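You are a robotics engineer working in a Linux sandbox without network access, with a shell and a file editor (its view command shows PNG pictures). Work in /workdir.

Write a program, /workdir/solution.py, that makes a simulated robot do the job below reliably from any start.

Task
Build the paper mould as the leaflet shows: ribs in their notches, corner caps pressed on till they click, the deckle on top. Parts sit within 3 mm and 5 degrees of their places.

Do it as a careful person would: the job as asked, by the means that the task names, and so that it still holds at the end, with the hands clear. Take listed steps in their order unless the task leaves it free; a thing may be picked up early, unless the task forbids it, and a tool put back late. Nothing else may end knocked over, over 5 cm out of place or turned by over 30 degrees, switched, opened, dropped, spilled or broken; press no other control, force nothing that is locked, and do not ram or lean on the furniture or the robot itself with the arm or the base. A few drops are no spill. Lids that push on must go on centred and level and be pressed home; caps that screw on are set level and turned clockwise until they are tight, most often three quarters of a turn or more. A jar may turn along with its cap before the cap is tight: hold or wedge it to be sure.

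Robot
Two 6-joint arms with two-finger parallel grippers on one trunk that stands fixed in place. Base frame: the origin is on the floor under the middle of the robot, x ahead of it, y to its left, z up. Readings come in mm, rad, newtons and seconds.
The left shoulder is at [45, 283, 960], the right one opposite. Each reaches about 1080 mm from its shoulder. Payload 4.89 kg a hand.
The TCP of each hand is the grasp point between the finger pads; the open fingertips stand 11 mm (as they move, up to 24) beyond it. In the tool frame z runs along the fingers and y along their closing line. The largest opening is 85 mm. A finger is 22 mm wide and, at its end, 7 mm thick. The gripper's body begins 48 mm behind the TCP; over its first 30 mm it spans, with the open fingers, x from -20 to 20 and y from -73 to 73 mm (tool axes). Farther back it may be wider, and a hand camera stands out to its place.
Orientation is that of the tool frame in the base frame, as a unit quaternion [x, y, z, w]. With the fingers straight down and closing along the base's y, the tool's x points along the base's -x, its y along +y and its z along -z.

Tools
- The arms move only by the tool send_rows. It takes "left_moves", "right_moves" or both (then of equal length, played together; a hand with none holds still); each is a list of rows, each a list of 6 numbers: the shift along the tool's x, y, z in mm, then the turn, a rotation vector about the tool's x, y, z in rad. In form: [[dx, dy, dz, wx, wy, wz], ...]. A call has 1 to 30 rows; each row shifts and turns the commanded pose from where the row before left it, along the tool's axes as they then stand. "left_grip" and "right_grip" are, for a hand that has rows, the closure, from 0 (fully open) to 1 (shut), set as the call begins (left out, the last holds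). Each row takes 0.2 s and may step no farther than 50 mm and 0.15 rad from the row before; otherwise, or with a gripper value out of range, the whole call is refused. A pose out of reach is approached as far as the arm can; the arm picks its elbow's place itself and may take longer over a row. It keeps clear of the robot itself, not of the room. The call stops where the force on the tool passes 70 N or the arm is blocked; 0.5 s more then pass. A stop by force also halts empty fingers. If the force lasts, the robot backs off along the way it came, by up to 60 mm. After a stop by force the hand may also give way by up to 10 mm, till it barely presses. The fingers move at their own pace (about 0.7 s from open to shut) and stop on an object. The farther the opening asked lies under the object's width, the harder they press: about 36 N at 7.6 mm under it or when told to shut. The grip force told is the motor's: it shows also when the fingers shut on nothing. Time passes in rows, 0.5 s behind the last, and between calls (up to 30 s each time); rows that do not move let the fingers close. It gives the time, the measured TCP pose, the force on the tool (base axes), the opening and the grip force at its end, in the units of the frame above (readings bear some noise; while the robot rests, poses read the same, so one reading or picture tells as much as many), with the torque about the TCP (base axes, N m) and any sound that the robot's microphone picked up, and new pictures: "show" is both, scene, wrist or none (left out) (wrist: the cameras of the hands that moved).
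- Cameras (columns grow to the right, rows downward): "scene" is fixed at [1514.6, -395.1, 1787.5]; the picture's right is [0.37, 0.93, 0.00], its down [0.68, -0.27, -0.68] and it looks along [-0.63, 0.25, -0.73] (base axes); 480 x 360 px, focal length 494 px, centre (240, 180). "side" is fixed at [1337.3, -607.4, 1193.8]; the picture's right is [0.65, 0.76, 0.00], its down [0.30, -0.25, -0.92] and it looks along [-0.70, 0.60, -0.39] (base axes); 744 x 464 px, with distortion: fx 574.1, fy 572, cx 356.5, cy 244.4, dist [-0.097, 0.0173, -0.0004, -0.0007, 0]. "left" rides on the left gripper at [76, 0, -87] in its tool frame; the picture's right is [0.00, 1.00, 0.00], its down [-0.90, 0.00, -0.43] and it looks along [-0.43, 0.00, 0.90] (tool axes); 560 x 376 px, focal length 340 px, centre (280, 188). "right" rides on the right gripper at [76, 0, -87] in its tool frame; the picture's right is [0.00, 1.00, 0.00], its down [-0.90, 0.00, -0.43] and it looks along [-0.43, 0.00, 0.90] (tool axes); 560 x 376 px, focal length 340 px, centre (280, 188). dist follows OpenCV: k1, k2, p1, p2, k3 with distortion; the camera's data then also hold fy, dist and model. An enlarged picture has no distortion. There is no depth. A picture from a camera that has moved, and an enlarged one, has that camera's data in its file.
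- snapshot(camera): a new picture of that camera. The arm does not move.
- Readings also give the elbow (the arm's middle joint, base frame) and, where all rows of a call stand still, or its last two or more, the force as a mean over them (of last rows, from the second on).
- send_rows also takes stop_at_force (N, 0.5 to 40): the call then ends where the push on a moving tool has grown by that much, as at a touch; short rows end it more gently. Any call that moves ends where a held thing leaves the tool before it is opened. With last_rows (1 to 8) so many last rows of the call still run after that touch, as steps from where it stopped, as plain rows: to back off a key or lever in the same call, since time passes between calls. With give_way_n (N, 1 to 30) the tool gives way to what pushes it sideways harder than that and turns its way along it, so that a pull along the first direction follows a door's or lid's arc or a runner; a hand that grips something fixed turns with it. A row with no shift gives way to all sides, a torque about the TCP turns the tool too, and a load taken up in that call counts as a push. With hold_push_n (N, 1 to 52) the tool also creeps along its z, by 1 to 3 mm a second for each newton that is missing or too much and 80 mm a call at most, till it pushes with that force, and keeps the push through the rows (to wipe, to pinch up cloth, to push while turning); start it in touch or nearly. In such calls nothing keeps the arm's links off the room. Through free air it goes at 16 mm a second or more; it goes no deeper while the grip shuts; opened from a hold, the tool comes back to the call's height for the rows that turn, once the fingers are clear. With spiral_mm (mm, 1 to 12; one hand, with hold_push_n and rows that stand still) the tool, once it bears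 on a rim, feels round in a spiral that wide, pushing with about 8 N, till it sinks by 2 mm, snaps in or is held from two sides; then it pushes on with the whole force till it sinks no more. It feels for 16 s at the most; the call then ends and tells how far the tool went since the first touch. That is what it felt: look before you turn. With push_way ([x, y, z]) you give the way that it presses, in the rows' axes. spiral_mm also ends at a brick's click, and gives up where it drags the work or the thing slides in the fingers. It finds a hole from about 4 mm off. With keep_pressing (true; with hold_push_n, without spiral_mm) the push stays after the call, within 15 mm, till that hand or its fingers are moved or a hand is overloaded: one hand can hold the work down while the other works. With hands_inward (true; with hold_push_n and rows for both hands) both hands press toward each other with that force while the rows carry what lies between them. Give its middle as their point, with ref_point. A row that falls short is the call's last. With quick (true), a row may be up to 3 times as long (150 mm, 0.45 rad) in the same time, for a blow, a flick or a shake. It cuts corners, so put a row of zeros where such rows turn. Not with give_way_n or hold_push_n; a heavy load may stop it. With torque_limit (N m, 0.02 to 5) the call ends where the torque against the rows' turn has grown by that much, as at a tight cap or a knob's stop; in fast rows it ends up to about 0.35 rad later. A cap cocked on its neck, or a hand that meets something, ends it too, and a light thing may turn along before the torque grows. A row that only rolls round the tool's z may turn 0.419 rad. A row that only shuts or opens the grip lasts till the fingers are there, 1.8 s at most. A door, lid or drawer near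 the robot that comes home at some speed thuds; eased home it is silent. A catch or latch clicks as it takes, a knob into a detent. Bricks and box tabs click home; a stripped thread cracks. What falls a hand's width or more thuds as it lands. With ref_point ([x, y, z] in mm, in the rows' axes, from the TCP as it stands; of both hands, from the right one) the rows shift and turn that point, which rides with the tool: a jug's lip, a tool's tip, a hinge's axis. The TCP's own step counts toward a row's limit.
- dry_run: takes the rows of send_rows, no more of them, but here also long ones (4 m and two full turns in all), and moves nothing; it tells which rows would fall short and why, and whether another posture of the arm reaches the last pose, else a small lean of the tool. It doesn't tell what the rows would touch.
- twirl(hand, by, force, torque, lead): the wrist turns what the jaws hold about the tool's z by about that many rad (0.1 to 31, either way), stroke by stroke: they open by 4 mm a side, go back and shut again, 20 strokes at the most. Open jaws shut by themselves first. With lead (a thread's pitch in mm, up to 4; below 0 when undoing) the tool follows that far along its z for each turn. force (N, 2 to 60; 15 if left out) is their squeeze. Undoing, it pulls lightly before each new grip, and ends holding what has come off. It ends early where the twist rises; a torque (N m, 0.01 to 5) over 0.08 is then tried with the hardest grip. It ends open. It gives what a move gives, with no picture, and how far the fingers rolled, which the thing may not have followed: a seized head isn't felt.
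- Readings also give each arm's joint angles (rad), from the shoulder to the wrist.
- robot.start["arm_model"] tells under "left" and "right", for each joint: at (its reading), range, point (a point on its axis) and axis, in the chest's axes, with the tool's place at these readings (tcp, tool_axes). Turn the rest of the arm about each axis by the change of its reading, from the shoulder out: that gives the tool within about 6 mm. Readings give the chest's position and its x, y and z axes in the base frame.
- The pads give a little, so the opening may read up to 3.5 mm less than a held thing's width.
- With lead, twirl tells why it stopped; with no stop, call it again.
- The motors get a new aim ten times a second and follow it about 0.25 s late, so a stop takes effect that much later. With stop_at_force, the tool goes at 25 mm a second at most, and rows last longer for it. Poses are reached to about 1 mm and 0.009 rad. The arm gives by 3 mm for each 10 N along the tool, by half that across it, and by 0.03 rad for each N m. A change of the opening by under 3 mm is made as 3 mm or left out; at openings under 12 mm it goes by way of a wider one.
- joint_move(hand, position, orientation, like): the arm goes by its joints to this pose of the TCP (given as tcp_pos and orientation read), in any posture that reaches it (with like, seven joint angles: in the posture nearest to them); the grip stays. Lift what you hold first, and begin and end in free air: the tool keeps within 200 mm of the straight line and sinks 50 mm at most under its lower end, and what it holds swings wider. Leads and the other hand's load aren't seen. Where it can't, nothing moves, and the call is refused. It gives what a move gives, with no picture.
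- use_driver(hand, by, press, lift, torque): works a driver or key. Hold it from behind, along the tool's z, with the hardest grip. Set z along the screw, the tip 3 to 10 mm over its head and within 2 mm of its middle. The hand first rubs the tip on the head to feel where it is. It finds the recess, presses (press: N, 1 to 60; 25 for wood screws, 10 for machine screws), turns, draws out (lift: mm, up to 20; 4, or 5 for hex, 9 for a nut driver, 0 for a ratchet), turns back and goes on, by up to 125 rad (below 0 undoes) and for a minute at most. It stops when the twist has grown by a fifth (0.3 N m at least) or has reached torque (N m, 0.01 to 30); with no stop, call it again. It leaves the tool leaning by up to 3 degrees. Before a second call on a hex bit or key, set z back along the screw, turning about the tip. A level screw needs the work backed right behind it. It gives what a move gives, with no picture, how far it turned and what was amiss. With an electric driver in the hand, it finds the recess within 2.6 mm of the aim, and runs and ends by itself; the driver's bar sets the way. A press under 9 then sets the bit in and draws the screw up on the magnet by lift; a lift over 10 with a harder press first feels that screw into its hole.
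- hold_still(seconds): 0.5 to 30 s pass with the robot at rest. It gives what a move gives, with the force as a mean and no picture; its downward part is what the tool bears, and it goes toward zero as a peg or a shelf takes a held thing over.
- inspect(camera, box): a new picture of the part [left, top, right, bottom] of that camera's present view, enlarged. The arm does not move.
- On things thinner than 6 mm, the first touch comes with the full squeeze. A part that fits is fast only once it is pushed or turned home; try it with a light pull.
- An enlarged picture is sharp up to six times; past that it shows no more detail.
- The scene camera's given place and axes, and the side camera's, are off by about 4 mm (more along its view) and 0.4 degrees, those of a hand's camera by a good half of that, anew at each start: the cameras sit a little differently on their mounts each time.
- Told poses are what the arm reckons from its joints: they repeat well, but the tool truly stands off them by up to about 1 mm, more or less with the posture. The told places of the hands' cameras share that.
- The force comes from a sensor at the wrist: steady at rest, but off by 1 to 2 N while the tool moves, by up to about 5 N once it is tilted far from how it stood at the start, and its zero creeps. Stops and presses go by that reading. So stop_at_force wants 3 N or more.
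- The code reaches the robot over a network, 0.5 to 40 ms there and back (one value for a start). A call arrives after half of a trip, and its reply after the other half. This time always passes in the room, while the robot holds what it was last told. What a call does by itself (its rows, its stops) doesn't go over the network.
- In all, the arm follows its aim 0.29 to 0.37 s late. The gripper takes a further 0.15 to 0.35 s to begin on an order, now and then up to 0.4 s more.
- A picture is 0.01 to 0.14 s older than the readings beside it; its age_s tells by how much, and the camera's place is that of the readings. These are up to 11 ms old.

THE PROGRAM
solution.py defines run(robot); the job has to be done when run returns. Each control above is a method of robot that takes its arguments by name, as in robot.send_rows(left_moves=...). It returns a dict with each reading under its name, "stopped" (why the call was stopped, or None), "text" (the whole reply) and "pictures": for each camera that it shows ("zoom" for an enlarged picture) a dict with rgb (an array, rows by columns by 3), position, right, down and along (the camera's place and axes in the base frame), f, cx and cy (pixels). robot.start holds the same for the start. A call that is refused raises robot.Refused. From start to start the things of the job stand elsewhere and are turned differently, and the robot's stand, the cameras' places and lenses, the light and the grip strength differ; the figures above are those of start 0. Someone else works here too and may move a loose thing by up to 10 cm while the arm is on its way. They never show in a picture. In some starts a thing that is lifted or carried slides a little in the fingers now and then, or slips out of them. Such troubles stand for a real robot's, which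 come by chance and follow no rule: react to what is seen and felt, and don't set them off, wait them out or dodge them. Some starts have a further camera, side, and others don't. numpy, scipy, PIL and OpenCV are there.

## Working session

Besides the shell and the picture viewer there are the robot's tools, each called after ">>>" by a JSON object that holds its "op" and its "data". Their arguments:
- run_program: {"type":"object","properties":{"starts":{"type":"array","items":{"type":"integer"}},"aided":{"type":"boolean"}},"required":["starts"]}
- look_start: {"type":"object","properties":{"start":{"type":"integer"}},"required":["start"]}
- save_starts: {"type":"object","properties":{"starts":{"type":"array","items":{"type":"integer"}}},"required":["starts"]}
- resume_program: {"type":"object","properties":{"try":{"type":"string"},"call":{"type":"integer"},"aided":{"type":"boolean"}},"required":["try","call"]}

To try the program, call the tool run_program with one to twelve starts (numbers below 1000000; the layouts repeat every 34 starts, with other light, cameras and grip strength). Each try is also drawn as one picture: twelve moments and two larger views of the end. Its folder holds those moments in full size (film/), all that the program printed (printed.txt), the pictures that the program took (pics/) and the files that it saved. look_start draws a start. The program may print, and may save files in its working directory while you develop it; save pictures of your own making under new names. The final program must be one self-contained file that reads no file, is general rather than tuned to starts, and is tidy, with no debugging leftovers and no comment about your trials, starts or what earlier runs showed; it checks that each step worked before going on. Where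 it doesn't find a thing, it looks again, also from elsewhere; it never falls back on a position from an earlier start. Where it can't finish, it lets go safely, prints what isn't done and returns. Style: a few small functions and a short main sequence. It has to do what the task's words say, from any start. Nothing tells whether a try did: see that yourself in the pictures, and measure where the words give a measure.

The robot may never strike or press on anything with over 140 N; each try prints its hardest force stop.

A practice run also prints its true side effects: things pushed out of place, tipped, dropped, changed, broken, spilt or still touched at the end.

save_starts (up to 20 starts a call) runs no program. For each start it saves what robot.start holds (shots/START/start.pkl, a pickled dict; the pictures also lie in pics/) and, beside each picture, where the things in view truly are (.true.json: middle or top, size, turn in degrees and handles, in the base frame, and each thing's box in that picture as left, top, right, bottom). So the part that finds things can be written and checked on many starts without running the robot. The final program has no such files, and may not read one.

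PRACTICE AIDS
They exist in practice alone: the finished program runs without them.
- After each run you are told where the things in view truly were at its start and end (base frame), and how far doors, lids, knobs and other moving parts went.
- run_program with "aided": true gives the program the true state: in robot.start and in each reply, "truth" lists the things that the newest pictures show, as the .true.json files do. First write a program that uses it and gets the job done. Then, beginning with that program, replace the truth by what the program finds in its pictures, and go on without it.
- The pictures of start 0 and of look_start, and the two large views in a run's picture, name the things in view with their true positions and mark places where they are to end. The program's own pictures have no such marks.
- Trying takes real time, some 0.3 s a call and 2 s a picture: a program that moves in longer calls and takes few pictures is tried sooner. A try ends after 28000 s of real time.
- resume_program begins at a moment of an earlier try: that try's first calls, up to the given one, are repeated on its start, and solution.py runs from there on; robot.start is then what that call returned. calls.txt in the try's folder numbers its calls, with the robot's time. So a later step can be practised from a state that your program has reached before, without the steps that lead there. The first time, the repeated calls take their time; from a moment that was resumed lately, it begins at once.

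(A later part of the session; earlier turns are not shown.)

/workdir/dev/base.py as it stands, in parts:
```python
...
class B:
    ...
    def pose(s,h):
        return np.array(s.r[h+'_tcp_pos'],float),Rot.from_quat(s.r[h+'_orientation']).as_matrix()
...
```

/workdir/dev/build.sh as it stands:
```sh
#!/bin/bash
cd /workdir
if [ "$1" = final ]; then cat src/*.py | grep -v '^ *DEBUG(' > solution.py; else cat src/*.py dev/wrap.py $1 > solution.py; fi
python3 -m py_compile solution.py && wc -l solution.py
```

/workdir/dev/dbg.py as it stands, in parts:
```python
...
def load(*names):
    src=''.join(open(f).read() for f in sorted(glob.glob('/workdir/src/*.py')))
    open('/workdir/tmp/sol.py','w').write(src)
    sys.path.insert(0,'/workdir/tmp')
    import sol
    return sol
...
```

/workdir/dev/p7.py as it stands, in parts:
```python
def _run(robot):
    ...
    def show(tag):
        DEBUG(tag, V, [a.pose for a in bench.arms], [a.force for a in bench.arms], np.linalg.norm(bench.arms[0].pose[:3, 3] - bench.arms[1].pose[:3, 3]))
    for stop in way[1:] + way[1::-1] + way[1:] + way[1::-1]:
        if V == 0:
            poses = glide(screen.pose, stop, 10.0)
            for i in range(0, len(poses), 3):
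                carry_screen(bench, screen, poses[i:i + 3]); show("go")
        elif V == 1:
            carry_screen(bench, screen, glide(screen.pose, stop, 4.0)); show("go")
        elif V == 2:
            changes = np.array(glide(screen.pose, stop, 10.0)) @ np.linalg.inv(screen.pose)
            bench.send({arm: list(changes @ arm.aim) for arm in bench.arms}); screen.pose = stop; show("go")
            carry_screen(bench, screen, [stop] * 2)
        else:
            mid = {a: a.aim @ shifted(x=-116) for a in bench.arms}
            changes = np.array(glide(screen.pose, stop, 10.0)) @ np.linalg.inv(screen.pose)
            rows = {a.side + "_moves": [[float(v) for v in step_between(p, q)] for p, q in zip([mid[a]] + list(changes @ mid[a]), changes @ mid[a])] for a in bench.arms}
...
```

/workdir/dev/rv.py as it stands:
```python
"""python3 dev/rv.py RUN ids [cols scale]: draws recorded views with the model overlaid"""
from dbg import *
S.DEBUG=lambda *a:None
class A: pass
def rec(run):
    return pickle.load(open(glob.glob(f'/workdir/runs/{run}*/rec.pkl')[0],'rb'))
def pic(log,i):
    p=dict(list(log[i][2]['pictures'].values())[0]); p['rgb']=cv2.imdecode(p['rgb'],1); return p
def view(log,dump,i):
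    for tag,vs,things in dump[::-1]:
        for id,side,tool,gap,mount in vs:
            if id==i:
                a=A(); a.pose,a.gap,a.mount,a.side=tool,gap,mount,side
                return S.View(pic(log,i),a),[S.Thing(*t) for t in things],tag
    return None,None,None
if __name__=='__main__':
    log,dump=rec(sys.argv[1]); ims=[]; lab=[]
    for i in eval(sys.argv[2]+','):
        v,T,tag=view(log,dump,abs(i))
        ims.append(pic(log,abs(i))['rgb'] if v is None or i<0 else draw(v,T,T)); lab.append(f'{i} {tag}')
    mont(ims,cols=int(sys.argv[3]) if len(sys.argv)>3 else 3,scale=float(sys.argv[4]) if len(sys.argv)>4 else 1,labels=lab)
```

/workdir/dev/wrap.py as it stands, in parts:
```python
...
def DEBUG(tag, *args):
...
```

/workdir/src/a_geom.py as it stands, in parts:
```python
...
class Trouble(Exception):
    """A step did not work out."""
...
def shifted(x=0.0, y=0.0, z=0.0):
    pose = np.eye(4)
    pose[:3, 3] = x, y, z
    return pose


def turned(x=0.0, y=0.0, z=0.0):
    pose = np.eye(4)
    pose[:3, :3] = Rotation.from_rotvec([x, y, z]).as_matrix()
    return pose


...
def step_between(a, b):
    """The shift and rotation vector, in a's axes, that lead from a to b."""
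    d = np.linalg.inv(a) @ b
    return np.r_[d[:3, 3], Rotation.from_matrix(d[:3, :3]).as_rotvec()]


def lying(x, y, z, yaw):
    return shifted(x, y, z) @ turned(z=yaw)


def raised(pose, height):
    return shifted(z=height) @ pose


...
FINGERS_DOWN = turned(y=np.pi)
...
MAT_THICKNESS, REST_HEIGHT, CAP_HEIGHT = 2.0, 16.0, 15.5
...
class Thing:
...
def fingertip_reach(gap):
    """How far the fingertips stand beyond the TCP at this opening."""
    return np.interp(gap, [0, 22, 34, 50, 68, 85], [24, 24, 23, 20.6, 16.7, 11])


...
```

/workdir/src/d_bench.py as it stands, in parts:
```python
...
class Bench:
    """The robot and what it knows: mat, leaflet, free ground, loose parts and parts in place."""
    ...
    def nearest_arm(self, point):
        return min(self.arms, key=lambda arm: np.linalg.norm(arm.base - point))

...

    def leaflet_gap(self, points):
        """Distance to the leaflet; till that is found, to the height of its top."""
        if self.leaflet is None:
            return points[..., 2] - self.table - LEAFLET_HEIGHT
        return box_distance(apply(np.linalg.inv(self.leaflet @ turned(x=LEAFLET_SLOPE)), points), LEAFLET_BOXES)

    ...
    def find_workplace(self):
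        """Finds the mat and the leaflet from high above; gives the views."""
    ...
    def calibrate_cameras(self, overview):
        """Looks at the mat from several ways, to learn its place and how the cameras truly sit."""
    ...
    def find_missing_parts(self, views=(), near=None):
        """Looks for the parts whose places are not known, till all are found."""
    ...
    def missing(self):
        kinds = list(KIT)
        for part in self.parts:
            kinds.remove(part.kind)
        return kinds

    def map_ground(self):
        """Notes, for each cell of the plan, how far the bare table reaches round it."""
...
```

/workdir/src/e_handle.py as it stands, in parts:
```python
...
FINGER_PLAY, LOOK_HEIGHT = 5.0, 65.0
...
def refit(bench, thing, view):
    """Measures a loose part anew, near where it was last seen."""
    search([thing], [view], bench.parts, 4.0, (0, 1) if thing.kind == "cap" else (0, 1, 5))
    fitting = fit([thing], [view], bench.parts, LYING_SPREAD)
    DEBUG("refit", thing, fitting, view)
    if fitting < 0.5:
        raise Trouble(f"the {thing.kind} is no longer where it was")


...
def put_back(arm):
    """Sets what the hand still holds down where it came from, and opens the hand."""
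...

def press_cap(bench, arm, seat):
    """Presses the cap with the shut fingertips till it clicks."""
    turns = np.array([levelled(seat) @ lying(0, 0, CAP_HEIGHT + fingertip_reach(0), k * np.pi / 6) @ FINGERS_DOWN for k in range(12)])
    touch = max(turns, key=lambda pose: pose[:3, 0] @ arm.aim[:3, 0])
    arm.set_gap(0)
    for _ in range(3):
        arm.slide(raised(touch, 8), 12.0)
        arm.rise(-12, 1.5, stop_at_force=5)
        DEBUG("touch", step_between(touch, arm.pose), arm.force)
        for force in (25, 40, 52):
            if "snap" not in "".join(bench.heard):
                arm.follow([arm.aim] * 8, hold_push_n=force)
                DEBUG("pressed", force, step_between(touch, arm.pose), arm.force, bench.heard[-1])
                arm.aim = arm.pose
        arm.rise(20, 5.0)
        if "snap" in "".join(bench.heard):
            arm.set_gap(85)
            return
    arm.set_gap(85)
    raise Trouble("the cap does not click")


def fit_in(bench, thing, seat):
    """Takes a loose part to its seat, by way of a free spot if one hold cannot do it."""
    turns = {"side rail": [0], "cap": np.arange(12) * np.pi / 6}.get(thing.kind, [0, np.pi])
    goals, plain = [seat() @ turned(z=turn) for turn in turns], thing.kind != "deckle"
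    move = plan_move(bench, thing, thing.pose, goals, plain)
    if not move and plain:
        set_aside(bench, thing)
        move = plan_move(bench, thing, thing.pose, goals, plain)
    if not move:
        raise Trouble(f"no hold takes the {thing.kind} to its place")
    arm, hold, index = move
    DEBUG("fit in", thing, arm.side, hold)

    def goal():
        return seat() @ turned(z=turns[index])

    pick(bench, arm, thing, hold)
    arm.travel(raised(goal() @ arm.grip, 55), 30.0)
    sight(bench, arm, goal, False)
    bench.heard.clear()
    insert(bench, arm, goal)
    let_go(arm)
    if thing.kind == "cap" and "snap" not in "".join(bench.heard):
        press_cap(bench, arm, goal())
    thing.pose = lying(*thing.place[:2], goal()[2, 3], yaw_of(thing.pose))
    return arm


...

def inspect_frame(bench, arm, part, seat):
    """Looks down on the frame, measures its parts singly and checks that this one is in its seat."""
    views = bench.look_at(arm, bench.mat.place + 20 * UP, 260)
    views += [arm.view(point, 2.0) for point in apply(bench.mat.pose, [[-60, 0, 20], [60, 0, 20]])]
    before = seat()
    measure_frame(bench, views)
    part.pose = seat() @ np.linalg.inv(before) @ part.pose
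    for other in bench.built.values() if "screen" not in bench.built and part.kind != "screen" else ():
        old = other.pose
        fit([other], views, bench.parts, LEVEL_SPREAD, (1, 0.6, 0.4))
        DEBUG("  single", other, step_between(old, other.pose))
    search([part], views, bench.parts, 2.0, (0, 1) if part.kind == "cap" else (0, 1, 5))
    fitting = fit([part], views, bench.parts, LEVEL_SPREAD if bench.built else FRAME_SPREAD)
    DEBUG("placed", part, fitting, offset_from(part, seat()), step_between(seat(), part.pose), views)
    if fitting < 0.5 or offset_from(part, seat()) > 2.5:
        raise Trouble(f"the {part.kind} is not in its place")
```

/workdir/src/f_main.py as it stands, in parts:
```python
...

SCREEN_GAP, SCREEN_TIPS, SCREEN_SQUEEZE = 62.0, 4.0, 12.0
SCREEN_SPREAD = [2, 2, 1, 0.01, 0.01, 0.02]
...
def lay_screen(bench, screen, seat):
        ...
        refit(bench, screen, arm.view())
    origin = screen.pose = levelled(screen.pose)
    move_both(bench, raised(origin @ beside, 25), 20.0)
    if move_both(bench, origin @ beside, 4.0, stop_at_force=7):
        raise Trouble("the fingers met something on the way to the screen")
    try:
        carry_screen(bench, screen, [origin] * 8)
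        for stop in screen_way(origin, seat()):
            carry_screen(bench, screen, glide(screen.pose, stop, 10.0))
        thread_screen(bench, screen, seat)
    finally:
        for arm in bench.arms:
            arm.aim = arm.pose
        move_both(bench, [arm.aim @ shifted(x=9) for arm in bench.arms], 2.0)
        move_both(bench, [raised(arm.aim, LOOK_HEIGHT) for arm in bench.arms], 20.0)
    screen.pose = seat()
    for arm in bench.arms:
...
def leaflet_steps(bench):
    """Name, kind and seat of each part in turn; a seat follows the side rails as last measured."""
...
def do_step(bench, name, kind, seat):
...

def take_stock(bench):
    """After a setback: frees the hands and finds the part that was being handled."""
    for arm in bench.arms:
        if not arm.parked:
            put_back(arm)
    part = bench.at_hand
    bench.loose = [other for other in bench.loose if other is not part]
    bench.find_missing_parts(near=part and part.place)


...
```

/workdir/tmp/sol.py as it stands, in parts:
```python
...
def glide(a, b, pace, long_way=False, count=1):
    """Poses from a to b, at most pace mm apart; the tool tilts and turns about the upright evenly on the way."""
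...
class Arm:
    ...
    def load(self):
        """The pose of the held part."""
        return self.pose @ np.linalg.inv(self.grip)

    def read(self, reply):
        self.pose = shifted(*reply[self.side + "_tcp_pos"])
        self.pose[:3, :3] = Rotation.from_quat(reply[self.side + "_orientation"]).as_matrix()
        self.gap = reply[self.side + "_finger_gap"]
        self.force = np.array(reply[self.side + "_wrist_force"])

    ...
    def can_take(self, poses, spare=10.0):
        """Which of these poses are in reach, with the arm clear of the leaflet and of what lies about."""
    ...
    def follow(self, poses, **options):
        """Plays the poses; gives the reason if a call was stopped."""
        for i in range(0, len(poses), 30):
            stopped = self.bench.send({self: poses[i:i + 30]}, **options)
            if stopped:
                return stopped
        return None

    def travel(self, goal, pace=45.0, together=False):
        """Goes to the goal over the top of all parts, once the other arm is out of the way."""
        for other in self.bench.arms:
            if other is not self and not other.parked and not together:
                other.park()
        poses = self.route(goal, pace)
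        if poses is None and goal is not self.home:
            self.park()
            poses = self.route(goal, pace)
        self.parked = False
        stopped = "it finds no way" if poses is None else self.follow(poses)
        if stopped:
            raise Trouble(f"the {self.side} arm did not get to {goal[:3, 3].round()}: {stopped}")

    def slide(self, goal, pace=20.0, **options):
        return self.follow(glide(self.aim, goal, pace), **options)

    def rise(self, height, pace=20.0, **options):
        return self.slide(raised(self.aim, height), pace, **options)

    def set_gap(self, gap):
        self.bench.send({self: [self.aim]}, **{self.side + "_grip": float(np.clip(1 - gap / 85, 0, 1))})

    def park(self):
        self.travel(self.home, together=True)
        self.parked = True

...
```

View /workdir/runs/018_start0/film.png

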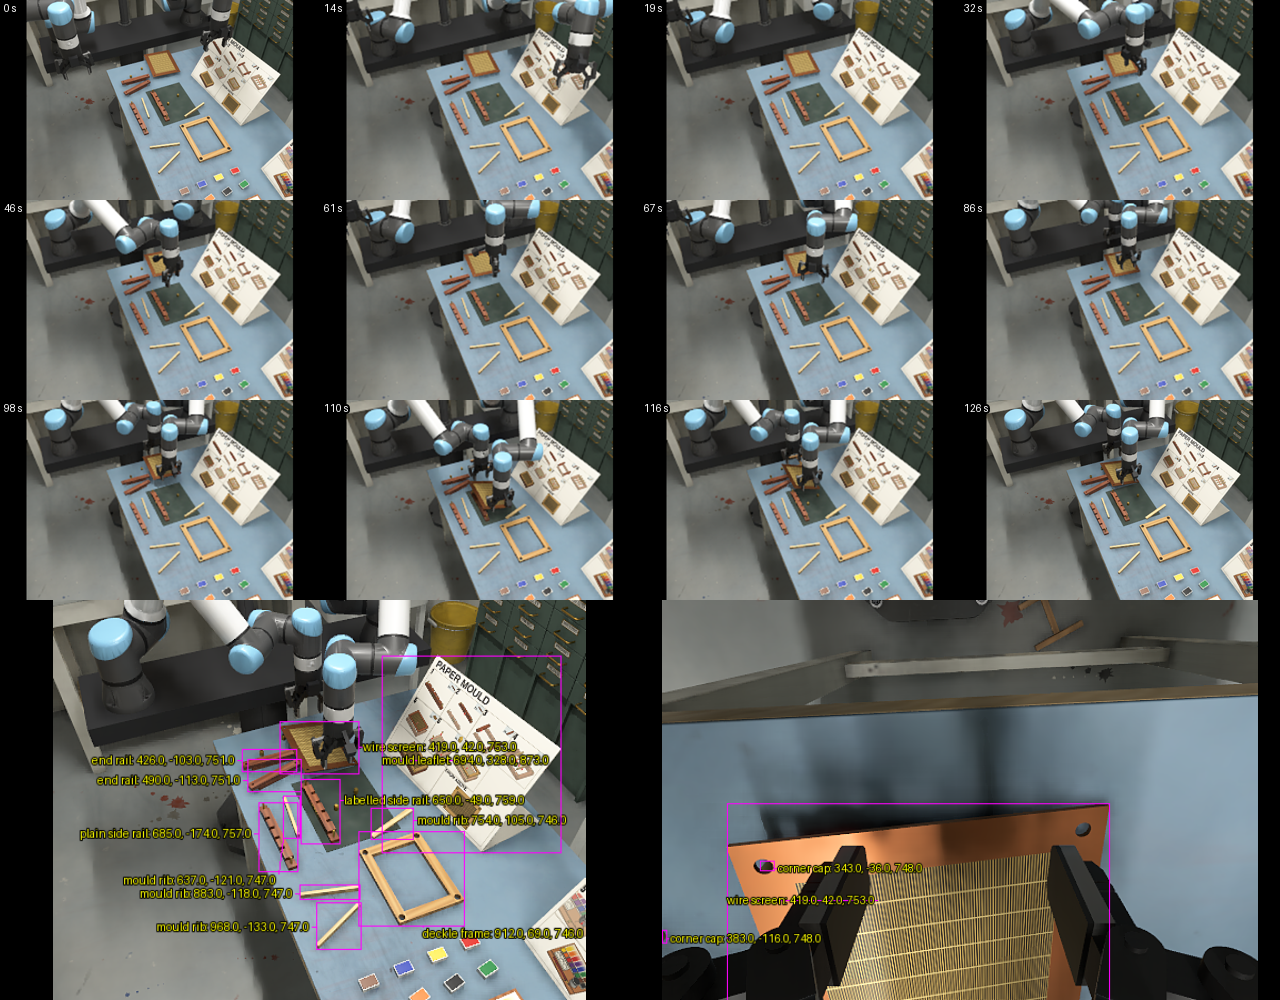

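```bash
cd /workdir && grep -E "carry|refit" runs/018_start0/log.txt | head -14 | cut -c1-200; cat dev/calls.py; python3 dev/calls.py 018_start0 'range(55,57)' t | cut -c1-700
```

```text
#50 refit <screen [350.1  84.6 756.4] -5.0> 0.54 v50
#51 refit <screen [350.   85.6 756.1] -5.1> 0.64 v51
#54 carry 209.27 [11.8 -1.5  0. ] [-12.3   0.5  -0.1]
#55 carry 209.40 [12.1 -1.7 -1.8] [-13.2   0.8  -0.6]
#56 carry 209.27 [ 5.1 -1.1 -1.6] [-6.1 -0.3 -0.5]
#57 carry 209.82 [ 2.7 -0.6 -0.4] [-3.2  0.3 -1. ]
#58 carry 209.58 [ 1.5 -0.3  0.2] [-2.6 -0.1 -0.7]
#59 carry 209.15 [ 4.6  0.4 -0.3] [-5.3  0.4 -0.3]
#60 carry 209.30 [ 5.2 -0.1 -0.9] [-6.3 -0.2  0. ]
#61 carry 208.82 [ 7.  -1.3 -0.3] [-8.   0.2  0. ]
#62 carry 209.51 [ 3.1 -0.6 -0.1] [-4.1 -0.5 -0.2]
#63 carry 209.61 [ 1.5  0.1 -1.2] [-2.8 -0.4 -0.7]
#64 carry 209.80 [ 0.8 -0.2 -0.2] [-2.3  0.1 -0.8]
#65 carry 210.10 [ 1.6 -0.5 -0.7] [-1.7  0.1 -0.5]
from rv import *
log,dump=rec(sys.argv[1])
for i in eval(sys.argv[2]):
    n,kw,r=log[i]
    sides=[s for s in('left','right') if s+'_moves' in kw] or ([kw['camera']] if kw.get('camera') in('left','right') else ['left','right'])
    print(i,n,{k:(len(v) if 'moves' in k else v) for k,v in kw.items()},r.get('t'),*[f"{s[0]} {r.get(s+'_tcp_pos')} F{r.get(s+'_wrist_force')} T{r.get(s+'_wrist_torque')} gap {r.get(s+'_finger_gap')} {r.get(s+'_gripper_force')}" for s in sides],(r.get('stopped') or '')[:70])
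    if len(sys.argv)>3: print(r['text'])
55 send_rows {'left_moves': 4, 'right_moves': 4, 'hold_push_n': 12.0, 'hands_inward': True} 95.3 l [466.2, 75.3, 803.5] F[12.1, -1.7, -1.8] T[0.11, -0.31, -0.02] gap 62.3 0.2 r [235.7, 95.6, 801.6] F[-13.2, 0.8, -0.6] T[-0.01, 0.11, -0.03] gap 62.3 0.1 
t: 95.3
left_tcp_pos: [466.2, 75.3, 803.5]
left_orientation: [0.999, -0.044, 0.005, 0.0]
left_wrist_force: [12.1, -1.7, -1.8]
left_wrist_torque: [0.11, -0.31, -0.02]
left_finger_gap: 62.3
left_gripper_force: 0.2
left_joint angles: [0.45, 0.407, 0.0, 2.059, 2.477, 1.574, -2.78]
left_elbow: [208.2, 341.0, 1350.1]
right_tcp_pos: [235.7, 95.6, 801.6]
right_orientation: [0.045, 0.999, -0.002, -0.003]
right_wrist_force: [-13.2, 0.8, -0.6]
right_wrist_torque: [-0.01, 0.11, -0.03]
right_finger_gap: 62.3
right_gripper_force: 0.1
right_joint angles: [0.991, 0.433, 0.0, 2.014, 2.442, 1.566, 1.08]
right_elbow: [151.9, -267.2, 1346.1]
left joints allow a turn about the tool's z of: [0.175, -5.76]
right joints allow a turn about the tool's z of: [1.92, -4.014]
chest position: [0.1, -0.0, 959.9]
chest axes: [[1.0, 0.0, 0.0], [0.0, 1.0, 0.0], [0.0, 0.0, 1.0]]
56 send_rows {'left_moves': 3, 'right_moves': 3, 'hold_push_n': 12.0, 'hands_inward': True} 96.5 l [491.9, 65.8, 803.4] F[5.1, -1.1, -1.6] T[0.18, -0.16, -0.03] gap 62.3 0.2 r [261.2, 82.0, 802.4] F[-6.1, -0.3, -0.5] T[-0.01, -0.01, -0.05] gap 62.3 0.1 
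t: 96.5
left_tcp_pos: [491.9, 65.8, 803.4]
left_orientation: [0.999, -0.036, 0.003, 0.002]
left_wrist_force: [5.1, -1.1, -1.6]
left_wrist_torque: [0.18, -0.16, -0.03]
left_finger_gap: 62.3
left_gripper_force: 0.2
left_joint angles: [0.445, 0.452, 0.0, 1.981, 2.44, 1.571, -2.77]
left_elbow: [224.8, 334.2, 1341.8]
right_tcp_pos: [261.2, 82.0, 802.4]
right_orientation: [0.037, 0.999, -0.002, -0.002]
right_wrist_force: [-6.1, -0.3, -0.5]
right_wrist_torque: [-0.01, -0.01, -0.05]
right_finger_gap: 62.3
right_gripper_force: 0.1
right_joint angles: [0.939, 0.426, 0.0, 2.026, 2.445, 1.569, 1.012]
right_elbow: [158.1, -273.9, 1347.1]
left joints allow a turn about the tool's z of: [0.175, -5.76]
right joints allow a turn about the tool's z of: [1.92, -4.014]
chest position: [0.1, -0.0, 959.9]
chest axes: [[1.0, 0.0, 0.0], [0.0, 1.0, 0.0], [0.0, 0.0, 1.0]]
```

```bash
cd /workdir && grep -E "carry|threaded|holes|screen " runs/016_start5/log.txt | cut -c1-200 | tail -20; python3 dev/rv.py 018_start3 '[50]' 1 1.5; python3 dev/rv.py 018_start1 '[108,109]' 2 1.2; cp tmp/a.png tmp/b.png;  python3 dev/rv.py 018_start3 '[50]' 1 1.5
```

```text
#492 holes [ 0.24  1.94  0.23  0.47 -0.04  0.03 -0.05 -1.4 ]
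#493 carry 159.51 [ 1.4 11.9 -0.4] [ -0.2 -12.1  -0.5]
#496 screen <screen [750.7  70.1 780.5] -0.3> 0.99 (v494 v495 v496)
#499 screen <screen [750.9  69.9 780.8] -0.5> 0.99 (v497 v498 v499)
#499 holes [ 1.18  1.12  1.17  0.91  0.75 -0.9   0.75 -1.02]
#500 carry 159.62 [ 0.5 11.3 -0.6] [  0.3 -12.   -0.9]
#503 screen <screen [751.3  70.1 781. ] -0.5> 0.99 (v501 v502 v503)
#506 screen <screen [751.6  69.8 781. ] -0.5> 0.98 (v504 v505 v506)
#506 holes [ 0.26  0.62  0.27  1.6  -0.   -0.76 -0.01 -1.08]
#507 carry 159.62 [ 1.4 12.5 -0.8] [ -1.1 -12.1  -0.6]
#510 screen <screen [752.   70.7 780.8] -0.5> 0.99 (v508 v509 v510)
#513 screen <screen [751.8  70.4 780.6] -0.3> 0.98 (v511 v512 v513)
#513 holes [-0.28  1.35 -0.28  0.19 -0.46 -0.99 -0.46 -1.46]
#514 carry 159.61 [ 1.  12.3 -0.7] [ -0.5 -12.5  -0.9]
#517 screen <screen [751.5  70.4 780.9] -0.5> 0.99 (v515 v516 v517)
#520 screen <screen [751.6  70.1 780.6] -0.2> 0.99 (v518 v519 v520)
#520 holes [ 0.36  1.53  0.35  0.64 -0.38 -0.19 -0.39 -1.46]
#521 threaded 11.00 6.97 None ([ 0.4 12.4  0.4] [  0.1 -12.6  -0.9])
#525 placed screen 1.00 [0.76 -2.10 1.04|-3 1 3.4] (v525)
#527 placed screen 1.00 [-0.98 -0.38 1.43|1 -2 1.1] (v527)Traceback (most recent call last):
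  File "/workdir/dev/rv.py", line 19, in <module>
    v,T,tag=view(log,dump,abs(i))
                          ~~~^^^
TypeError: bad operand type for abs(): 'list'
Traceback (most recent call last):
  File "/workdir/dev/rv.py", line 19, in <module>
    v,T,tag=view(log,dump,abs(i))
                          ~~~^^^
TypeError: bad operand type for abs(): 'list'
Traceback (most recent call last):
  File "/workdir/dev/rv.py", line 19, in <module>
    v,T,tag=view(log,dump,abs(i))
                          ~~~^^^
TypeError: bad operand type for abs(): 'list'
```

View /workdir/tmp/b.png

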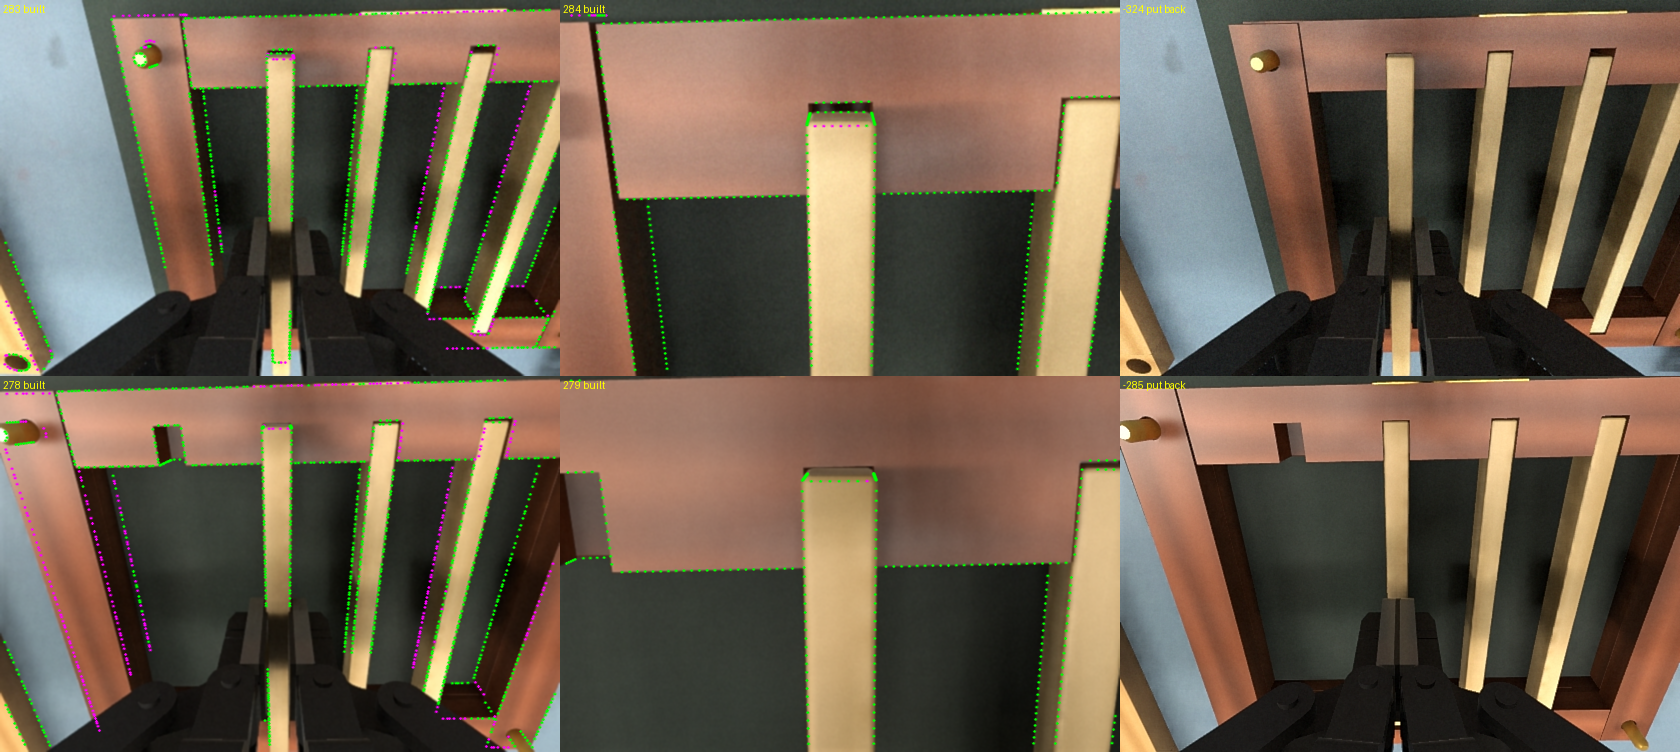

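```bash
cd /workdir && python3 dev/rv.py 018_start1 '108,109' 2 1.2 && cp tmp/a.png tmp/b.png
```

```text
(no output)
```

View /workdir/tmp/b.png

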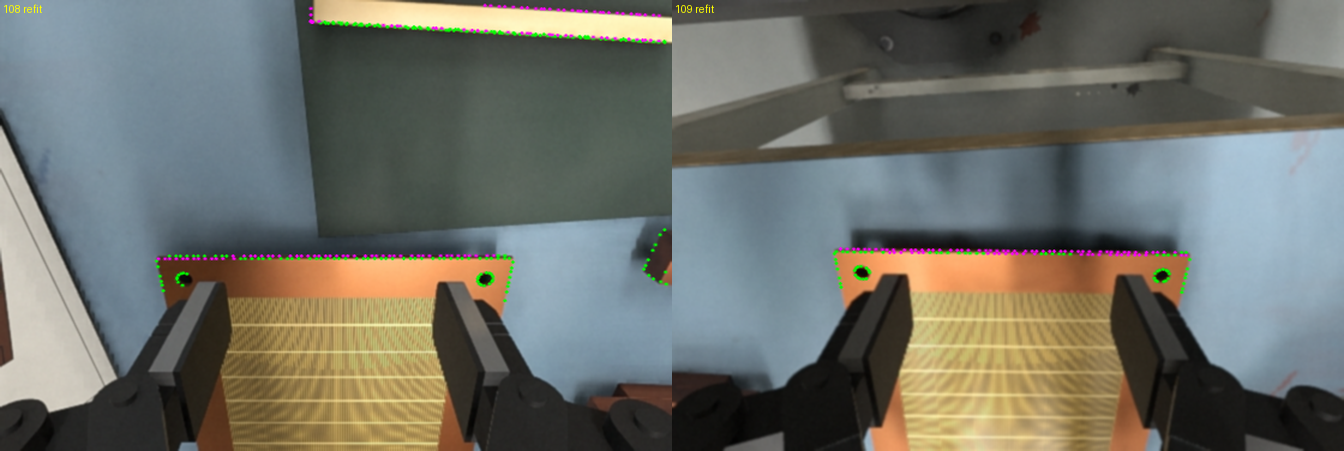

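```bash
cd /workdir && cat > dev/ed.py <<'EOF'
class F:
    def __init__(s, name): s.p = '/workdir/src/' + name + '.py'; s.s = open(s.p).read()
    def sub(s, a, b):
        assert s.s.count(a) == 1, (s.p, a, s.s.count(a))
        s.s = s.s.replace(a, b); return s
    def cut(s, a, b, new):
        assert s.s.count(a) == 1, (s.p, a, s.s.count(a))
        i = s.s.index(a); j = s.s.index(b, i + 1) if b else len(s.s)
        s.s = s.s[:i] + new + s.s[j:]; return s
    def add(s, new): s.s += new; return s
def save(*fs):
    for f in fs: open(f.p, 'w').write(f.s)
    print("saved")
EOF
cd dev && python3 - <<'EOF'
from ed import *
e, m = F('e_handle'), F('f_main')
e.sub('''    if fitting < 0.5:
        raise Trouble(f"the {thing.kind} is no longer where it was")''', '''    if fitting < (0.35 if thing.kind == "screen" else 0.5):
        raise Trouble(f"the {thing.kind} is no longer where it was")''')
e.sub('''    bench.heard.clear()
''', '')
e.sub('''    if thing.kind == "cap" and "snap" not in "".join(bench.heard):
        press_cap(bench, arm, goal())
''', '')
e.cut('def press_cap(', 'def fit_in(', '''def press_cap(bench, arm, seat):
    """Presses the cap with the shut fingertips till it clicks."""
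    top = lying(*seat[:3, 3], 0) @ shifted(z=CAP_HEIGHT + fingertip_reach(0))
    turns = np.array([top @ turned(z=k * np.pi / 6) @ FINGERS_DOWN for k in range(12)])
    touch = max(turns[arm.can_take(turns, 5)], key=lambda pose: pose[:3, 0] @ arm.aim[:3, 0], default=turns[0])
    arm.set_gap(0)
    arm.travel(raised(touch, 8), 20.0)
    arm.rise(-12, 1.5, stop_at_force=5)
    DEBUG("touch", step_between(touch, arm.pose), arm.force)
    for force in (25, 40, 52, 52):
        if not bench.clicked():
            arm.follow([arm.aim] * 8, hold_push_n=force)
            DEBUG("pressed", force, step_between(touch, arm.pose), arm.force, bench.heard[-1])
    arm.rise(LOOK_HEIGHT, 8.0)
    arm.set_gap(85)
    if not bench.clicked():
        raise Trouble("the cap does not click")


''')
m.sub('SCREEN_SQUEEZE = 62.0, 4.0, 12.0', 'SCREEN_SQUEEZE = 62.0, 4.0, 14.0')
m.sub('glide(screen.pose, stop, 10.0))', 'glide(screen.pose, stop, 4.0))')
m.sub('''    inspect_frame(bench, arm, part, seat)
''', '''    if kind == "cap" and not bench.clicked():
        press_cap(bench, arm, seat())
    inspect_frame(bench, arm, part, seat)
''')
m.cut('def take_stock(', None, '''def free_hands(bench):
    for arm in bench.arms:
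        if not arm.parked:
            put_back(arm)


def take_stock(bench, kind, seat):
    """After a setback: frees the hands and finds the part that was being handled."""
    part, near = bench.at_hand, [arm.load[:3, 3] for arm in bench.arms if arm.held]
    free_hands(bench)
    bench.loose, bench.at_hand = [other for other in bench.loose if other is not part], None
    if part and part.kind == kind and np.linalg.norm((part.place - seat()[:3, 3])[:2]) < 15:
        try:
            seated = Thing(kind, seat())
            inspect_frame(bench, bench.nearest_arm(bench.mat.place), seated, seat)
            bench.loose.append(seated)
        except Trouble:
            pass
    if bench.missing():
        bench.find_missing_parts(near=part and part.place)


def complete(bench, name, kind, seat):
    """Does one step of the leaflet, taking stock and trying again after each setback."""
    bench.heard.clear()
    for attempt in range(5):
        try:
            DEBUG("STEP", name)
            if attempt:
                take_stock(bench, kind, seat)
            return do_step(bench, name, kind, seat)
        except Trouble as trouble:
            DEBUG("TROUBLE", trouble)
            print(f"{name}: {trouble}")
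    raise Trouble(f"the {name} could not be fitted")


def run(robot):
    bench = Bench(robot)
    DEBUG("bench", bench)
    steps = leaflet_steps(bench)
    try:
        overview = bench.find_workplace()
        bench.find_missing_parts(overview + bench.calibrate_cameras(overview))
        bench.map_ground()
        for step in steps:
            complete(bench, *step)
    except (Trouble, robot.Refused) as trouble:
        print("Stopped:", trouble)
    try:
        free_hands(bench)
        for arm in bench.arms:
            arm.park()
    except (Trouble, robot.Refused) as trouble:
        print("The arms are not parked:", trouble)
    undone = [name for name, _, _ in steps if name not in bench.built]
    print("Not done: " + ", ".join(undone) if undone else "The mould is built.")
''')
d = F('d_bench')
d.sub('''    def leaflet_gap(''', '''    def clicked(self):
        return "snap" in "".join(self.heard)

    def leaflet_gap(''')
save(e, m, d)
EOF
./build.sh
```

```text
saved
1512 solution.py
```

```bash
cd /workdir/dev && python3 - <<'EOF'
from ed import *
c = F('c_arm')
c.sub('''            raise Trouble(f"the {self.side} arm did not get to {goal[:3, 3].round()}: {stopped}")
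''', '''            raise Trouble(f"the {self.side} arm did not get to {goal[:3, 3].round()}: {stopped}")
        self.catch_up()

    def catch_up(self):
        """In free air, makes up for any way that the tool has crept or given under a push."""
        goal, off = self.aim, step_between(self.aim, self.pose)
        if np.linalg.norm(off[:3]) > 1.8 or np.linalg.norm(off[3:]) > 0.02:
            DEBUG("catch up", off)
            self.aim = self.pose
            self.slide(goal)
''')
e = F('e_handle')
e.sub('''    arm.rise(LOOK_HEIGHT, 8.0)
''', '''    arm.rise(LOOK_HEIGHT, 8.0)
    arm.catch_up()
''')
save(c, e)
EOF
./build.sh
```

```text
saved
1522 solution.py
```

>>> {"op": "run_program", "data": {"starts": [100,101,102,103,104,105]}}

```text
start 100: the program ran to its end; ended at 847 s after 678 calls; force stops 0; side effects: none; picture: runs/019_start100/film.png
truly, at the start (base frame, mm): labelled side rail middle [633.0, -83.0, 759.0], turned -178.0 degrees; plain side rail middle [714.0, -152.0, 757.0], turned -179.0 degrees; end rail middle [471.0, -123.0, 751.0], turned 6.0 degrees; end rail middle [687.0, 6.0, 753.0], turned -65.0 degrees; mould rib middle [1018.0, -133.0, 747.0], turned -7.0 degrees; mould rib middle [854.0, -69.0, 747.0], turned -67.0 degrees; mould rib middle [842.0, -207.0, 747.0], turned -106.0 degrees; mould rib middle [953.0, -121.0, 747.0], turned -13.0 degrees; wire screen middle [451.0, 87.0, 757.0], turned -6.0 degrees; deckle frame middle [937.0, 69.0, 746.0], turned 6.0 degrees; corner cap middle [311.0, -48.0, 748.0], turned 34.0 degrees; corner cap middle [411.0, -132.0, 748.0], turned -32.0 degrees; corner cap middle [419.0, -96.0, 748.0], turned -177.0 degrees; corner cap middle [345.0, -163.0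, 748.0], turned 23.0 degrees; mould leaflet middle [763.0, 332.0, 873.0], turned 5.0 degrees
truly, at the end (base frame, mm): labelled side rail middle [650.0, -49.0, 759.0], turned 0.0 degrees; plain side rail middle [717.0, -150.0, 757.0], turned -179.0 degrees; end rail middle [471.0, -123.0, 751.0], turned 6.0 degrees; end rail middle [717.0, 165.0, 751.0], turned -88.0 degrees; mould rib middle [1018.0, -133.0, 747.0], turned -7.0 degrees; mould rib middle [854.0, -69.0, 747.0], turned -67.0 degrees; mould rib middle [842.0, -207.0, 747.0], turned -106.0 degrees; mould rib middle [953.0, -121.0, 747.0], turned -13.0 degrees; wire screen middle [457.0, 87.0, 757.0], turned -5.0 degrees; deckle frame middle [937.0, 69.0, 746.0], turned 6.0 degrees; corner cap middle [311.0, -48.0, 748.0], turned 34.0 degrees; corner cap middle [411.0, -132.0, 748.0], turned -32.0 degrees; corner cap middle [419.0, -96.0, 748.0], turned -177.0 degrees; corner cap middle [345.0, -163.0, 748.0], turned 23.0 degrees
plain side rail: the side rail does not go into its place
plain side rail: the side rail does not go into its place
plain side rail: the side rail does not go into its place
plain side rail: the side rail does not go into its place
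plain side rail: the side rail does not go into its place
Stopped: the plain side rail could not be fitted
Not done: plain side rail, end rail 1, end rail 2, rib 1, rib 2, rib 3, rib 4, screen, cap 1, cap 2, cap 3, cap 4, deckle

start 101: the program ran to its end; ended at 244 s after 179 calls; force stops 0; side effects: none; picture: runs/019_start101/film.png
truly, at the start (base frame, mm): labelled side rail middle [649.0, -47.0, 759.0], turned -2.0 degrees; plain side rail middle [618.0, -155.0, 757.0], turned 177.0 degrees; end rail middle [464.0, -120.0, 751.0], turned 1.0 degrees; end rail middle [425.0, -108.0, 751.0], turned 0.0 degrees; mould rib middle [815.0, -116.0, 747.0], turned -176.0 degrees; mould rib middle [849.0, -113.0, 747.0], turned -3.0 degrees; mould rib middle [970.0, -80.0, 747.0], turned 144.0 degrees; mould rib middle [665.0, 58.0, 749.0], turned -122.0 degrees; wire screen middle [438.0, 82.0, 757.0], turned 3.0 degrees; deckle frame middle [918.0, 119.0, 746.0], turned -23.0 degrees; corner cap middle [718.0, -97.0, 748.0], turned -44.0 degrees; corner cap middle [520.0, -106.0, 748.0], turned 9.0 degrees; corner cap middle [382.0, -180.0, 748.0], turned -62.0 degrees; corner cap middle [376.0, -126.0, 748.0], turned 97.0 degrees; mould leaflet middle [558.0, 294.0, 873.0], turned 1.0 degrees
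truly, at the end (base frame, mm): labelled side rail middle [650.0, -49.0, 759.0], turned 0.0 degrees; plain side rail middle [651.0, 88.0, 759.0], turned 180.0 degrees; end rail middle [464.0, -120.0, 751.0], turned 1.0 degrees; end rail middle [425.0, -108.0, 751.0], turned 0.0 degrees; mould rib middle [815.0, -116.0, 747.0], turned -176.0 degrees; mould rib middle [849.0, -113.0, 747.0], turned -3.0 degrees; mould rib middle [970.0, -80.0, 747.0], turned 144.0 degrees; mould rib middle [925.0, 309.0, 747.0], turned -122.0 degrees; wire screen middle [438.0, 82.0, 757.0], turned 3.0 degrees; deckle frame middle [918.0, 119.0, 746.0], turned -23.0 degrees; corner cap middle [718.0, -97.0, 748.0], turned -44.0 degrees; corner cap middle [520.0, -106.0, 748.0], turned 9.0 degrees; corner cap middle [382.0, -180.0, 748.0], turned -62.0 degrees; corner cap middle [376.0, -126.0, 748.0], turned 97.0 degrees; mould leaflet middle [558.0, 294.0, 873.0], turned 1.0 degrees
end rail 1: the end rail cannot be moved aside
end rail 1: the end rail cannot be moved aside
end rail 1: the end rail cannot be moved aside
end rail 1: the end rail cannot be moved aside
end rail 1: the end rail cannot be moved aside
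Stopped: the end rail 1 could not be fitted
Not done: end rail 1, end rail 2, rib 1, rib 2, rib 3, rib 4, screen, cap 1, cap 2, cap 3, cap 4, deckle

start 102: the program ran to its end; ended at 915 s after 660 calls; force stops 0; side effects: none; picture: runs/019_start102/film.png
truly, at the start (base frame, mm): labelled side rail middle [650.0, -49.0, 759.0], turned 0.0 degrees; plain side rail middle [685.0, -174.0, 757.0], turned -178.0 degrees; end rail middle [490.0, -113.0, 751.0], turned 15.0 degrees; end rail middle [426.0, -101.0, 751.0], turned 0.0 degrees; mould rib middle [637.0, -121.0, 747.0], turned 85.0 degrees; mould rib middle [745.0, 102.0, 749.0], turned -162.0 degrees; mould rib middle [883.0, -118.0, 747.0], turned -14.0 degrees; mould rib middle [968.0, -133.0, 747.0], turned -154.0 degrees; wire screen middle [350.0, 85.0, 757.0], turned -5.0 degrees; deckle frame middle [912.0, 69.0, 746.0], turned -1.0 degrees; corner cap middle [343.0, -36.0, 748.0], turned 53.0 degrees; corner cap middle [656.0, -4.0, 750.0], turned -149.0 degrees; corner cap middle [383.0, -116.0, 748.0], turned -163.0 degrees; corner cap middle [621.0, 67.0, 750.0], turned -63.0 degrees; mould leaflet middle [694.0, 328.0, 873.0], turned 8.0 degrees
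truly, at the end (base frame, mm): labelled side rail middle [652.0, -52.0, 759.0], turned 0.0 degrees; plain side rail middle [652.0, 87.0, 759.0], turned -180.0 degrees; end rail middle [558.0, 18.0, 753.0], turned 0.0 degrees; end rail middle [746.0, 18.0, 753.0], turned 0.0 degrees; mould rib middle [601.0, 16.0, 757.0], turned 180.0 degrees; mould rib middle [635.0, 16.0, 757.0], turned 0.0 degrees; mould rib middle [669.0, 16.0, 757.0], turned 0.0 degrees; mould rib middle [703.0, 19.0, 757.0], turned 180.0 degrees; wire screen middle [653.0, 18.0, 765.0], turned 0.0 degrees; deckle frame middle [912.0, 69.0, 746.0], turned -1.0 degrees; corner cap middle [343.0, -36.0, 748.0], turned 53.0 degrees; corner cap middle [733.0, -109.0, 748.0], turned -149.0 degrees; corner cap middle [383.0, -116.0, 748.0], turned -163.0 degrees; corner cap middle [494.0, 52.0, 748.0], turned -64.0 degrees
screen: the screen is not in its place
screen: no loose screen is in sight
screen: no loose screen is in sight
screen: no loose screen is in sight
screen: no loose screen is in sight
Stopped: the screen could not be fitted
Not done: screen, cap 1, cap 2, cap 3, cap 4, deckle

start 103: the program ran to its end; ended at 539 s after 483 calls; force stops 0; side effects: none; picture: runs/019_start103/film.png
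truly, at the start (base frame, mm): labelled side rail middle [611.0, -94.0, 758.0], turned -3.0 degrees; plain side rail middle [612.0, -145.0, 757.0], turned 179.0 degrees; end rail middle [449.0, -113.0, 751.0], turned -10.0 degrees; end rail middle [350.0, -101.0, 751.0], turned 173.0 degrees; mould rib middle [563.0, 44.0, 749.0], turned -7.0 degrees; mould rib middle [755.0, -114.0, 747.0], turned 0.0 degrees; mould rib middle [845.0, -93.0, 747.0], turned 1.0 degrees; mould rib middle [917.0, -133.0, 747.0], turned 157.0 degrees; wire screen middle [368.0, 120.0, 757.0], turned -4.0 degrees; deckle frame middle [861.0, 78.0, 746.0], turned 180.0 degrees; corner cap middle [286.0, -136.0, 748.0], turned -50.0 degrees; corner cap middle [354.0, -209.0, 748.0], turned 105.0 degrees; corner cap middle [548.0, -198.0, 748.0], turned -4.0 degrees; corner cap middle [400.0, -184.0, 748.0], turned 108.0 degrees; mould leaflet middle [593.0, 346.0, 873.0], turned 2.0 degrees
truly, at the end (base frame, mm): labelled side rail middle [607.0, -47.0, 759.0], turned 1.0 degrees; plain side rail middle [613.0, 93.0, 759.0], turned -178.0 degrees; end rail middle [516.0, 20.0, 753.0], turned -2.0 degrees; end rail middle [390.0, -66.0, 751.0], turned -19.0 degrees; mould rib middle [588.0, 163.0, 747.0], turned -75.0 degrees; mould rib middle [755.0, -114.0, 747.0], turned 0.0 degrees; mould rib middle [845.0, -93.0, 747.0], turned 1.0 degrees; mould rib middle [917.0, -133.0, 747.0], turned 157.0 degrees; wire screen middle [368.0, 120.0, 757.0], turned -4.0 degrees; deckle frame middle [861.0, 78.0, 746.0], turned 180.0 degrees; corner cap middle [286.0, -136.0, 748.0], turned -50.0 degrees; corner cap middle [354.0, -209.0, 748.0], turned 105.0 degrees; corner cap middle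 [548.0, -198.0, 748.0], turned -4.0 degrees; corner cap middle [400.0, -184.0, 748.0], turned 108.0 degrees; mould leaflet middle [593.0, 346.0, 873.0], turned 2.0 degrees
end rail 2: the right arm did not get to [695.  19. 827.]: stopped in row 8 (right hand): the held thing left the tool; the commanded pose is now the measured one
end rail 2: the end rail does not go into its place
end rail 2: the end rail does not go into its place
end rail 2: the end rail does not go into its place
end rail 2: the end rail does not go into its place
Stopped: the end rail 2 could not be fitted
Not done: end rail 2, rib 1, rib 2, rib 3, rib 4, screen, cap 1, cap 2, cap 3, cap 4, deckle

start 104: the program ran to its end; ended at 1073 s after 791 calls; force stops 0; side effects: none; picture: runs/019_start104/film.png
truly, at the start (base frame, mm): labelled side rail middle [701.0, -79.0, 759.0], turned -158.0 degrees; plain side rail middle [721.0, -181.0, 757.0], turned 169.0 degrees; end rail middle [619.0, 38.0, 753.0], turned -124.0 degrees; end rail middle [397.0, -73.0, 751.0], turned -10.0 degrees; mould rib middle [889.0, -114.0, 747.0], turned 3.0 degrees; mould rib middle [848.0, -131.0, 747.0], turned 0.0 degrees; mould rib middle [1029.0, -114.0, 747.0], turned 1.0 degrees; mould rib middle [950.0, -124.0, 747.0], turned -6.0 degrees; wire screen middle [380.0, 123.0, 757.0], turned -8.0 degrees; deckle frame middle [928.0, 101.0, 746.0], turned -165.0 degrees; corner cap middle [565.0, -157.0, 748.0], turned 177.0 degrees; corner cap middle [298.0, -133.0, 748.0], turned 88.0 degrees; corner cap middle [446.0, -192.0, 748.0], turned -87.0 degrees; corner cap middle [305.0, 2.0, 748.0], turned -43.0 degrees; mould leaflet middle [594.0, 338.0, 873.0], turned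 1.0 degrees
truly, at the end (base frame, mm): labelled side rail middle [652.0, -49.0, 759.0], turned 0.0 degrees; plain side rail middle [651.0, 89.0, 759.0], turned -180.0 degrees; end rail middle [557.0, 20.0, 753.0], turned 0.0 degrees; end rail middle [745.0, 20.0, 753.0], turned 0.0 degrees; mould rib middle [634.0, 19.0, 757.0], turned 1.0 degrees; mould rib middle [600.0, 18.0, 757.0], turned 1.0 degrees; mould rib middle [702.0, 18.0, 757.0], turned 1.0 degrees; mould rib middle [668.0, 19.0, 757.0], turned 1.0 degrees; wire screen middle [651.0, 20.0, 765.0], turned 0.0 degrees; deckle frame middle [928.0, 101.0, 746.0], turned -165.0 degrees; corner cap middle [558.0, -49.0, 775.0], turned 176.0 degrees; corner cap middle [298.0, -133.0, 748.0], turned 88.0 degrees; corner cap middle [746.0, -50.0, 775.0], turned -89.0 degrees; corner cap middle [557.0, 89.0, 775.0], turned -43.0 degrees; mould leaflet middle [594.0, 338.0, 873.0], turned 1.0 degrees
cap 4: no loose cap is in sight
cap 4: no loose cap is in sight
cap 4: no loose cap is in sight
cap 4: no loose cap is in sight
cap 4: no loose cap is in sight
Stopped: the cap 4 could not be fitted
Not done: cap 4, deckle

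start 105: the program ran to its end; ended at 654 s after 472 calls; force stops 0; side effects: none; picture: runs/019_start105/film.png
truly, at the start (base frame, mm): labelled side rail middle [700.0, -99.0, 759.0], turned 0.0 degrees; plain side rail middle [695.0, -195.0, 757.0], turned -178.0 degrees; end rail middle [532.0, -150.0, 751.0], turned 1.0 degrees; end rail middle [459.0, -158.0, 751.0], turned -9.0 degrees; mould rib middle [754.0, -22.0, 749.0], turned -124.0 degrees; mould rib middle [630.0, 2.0, 749.0], turned -152.0 degrees; mould rib middle [899.0, -217.0, 747.0], turned -118.0 degrees; mould rib middle [1083.0, -202.0, 747.0], turned 141.0 degrees; wire screen middle [412.0, 32.0, 757.0], turned -3.0 degrees; deckle frame middle [1006.0, 47.0, 746.0], turned 19.0 degrees; corner cap middle [570.0, -134.0, 748.0], turned 4.0 degrees; corner cap middle [656.0, -244.0, 748.0], turned -39.0 degrees; corner cap middle [648.0, -155.0, 748.0], turned 22.0 degrees; corner cap middle [356.0, -135.0, 748.0], turned 110.0 degrees; mould leaflet middle [596.0, 260.0, 873.0], turned -7.0 degrees
truly, at the end (base frame, mm): labelled side rail middle [700.0, -98.0, 759.0], turned 0.0 degrees; plain side rail middle [701.0, 40.0, 759.0], turned 180.0 degrees; end rail middle [607.0, -28.0, 753.0], turned 0.0 degrees; end rail middle [795.0, -30.0, 753.0], turned 0.0 degrees; mould rib middle [684.0, -30.0, 757.0], turned 180.0 degrees; mould rib middle [650.0, -29.0, 757.0], turned 0.0 degrees; mould rib middle [718.0, -28.0, 757.0], turned 180.0 degrees; mould rib middle [752.0, -30.0, 757.0], turned 180.0 degrees; wire screen middle [701.0, -29.0, 765.0], turned 0.0 degrees; deckle frame middle [700.0, -30.0, 773.0], turned -1.0 degrees; corner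 cap middle [606.0, -97.0, 775.0], turned 3.0 degrees; corner cap middle [794.0, -99.0, 775.0], turned -38.0 degrees; corner cap middle [607.0, 40.0, 775.0], turned 21.0 degrees; corner cap middle [795.0, 39.0, 775.0], turned 109.0 degrees
The mould is built.
```

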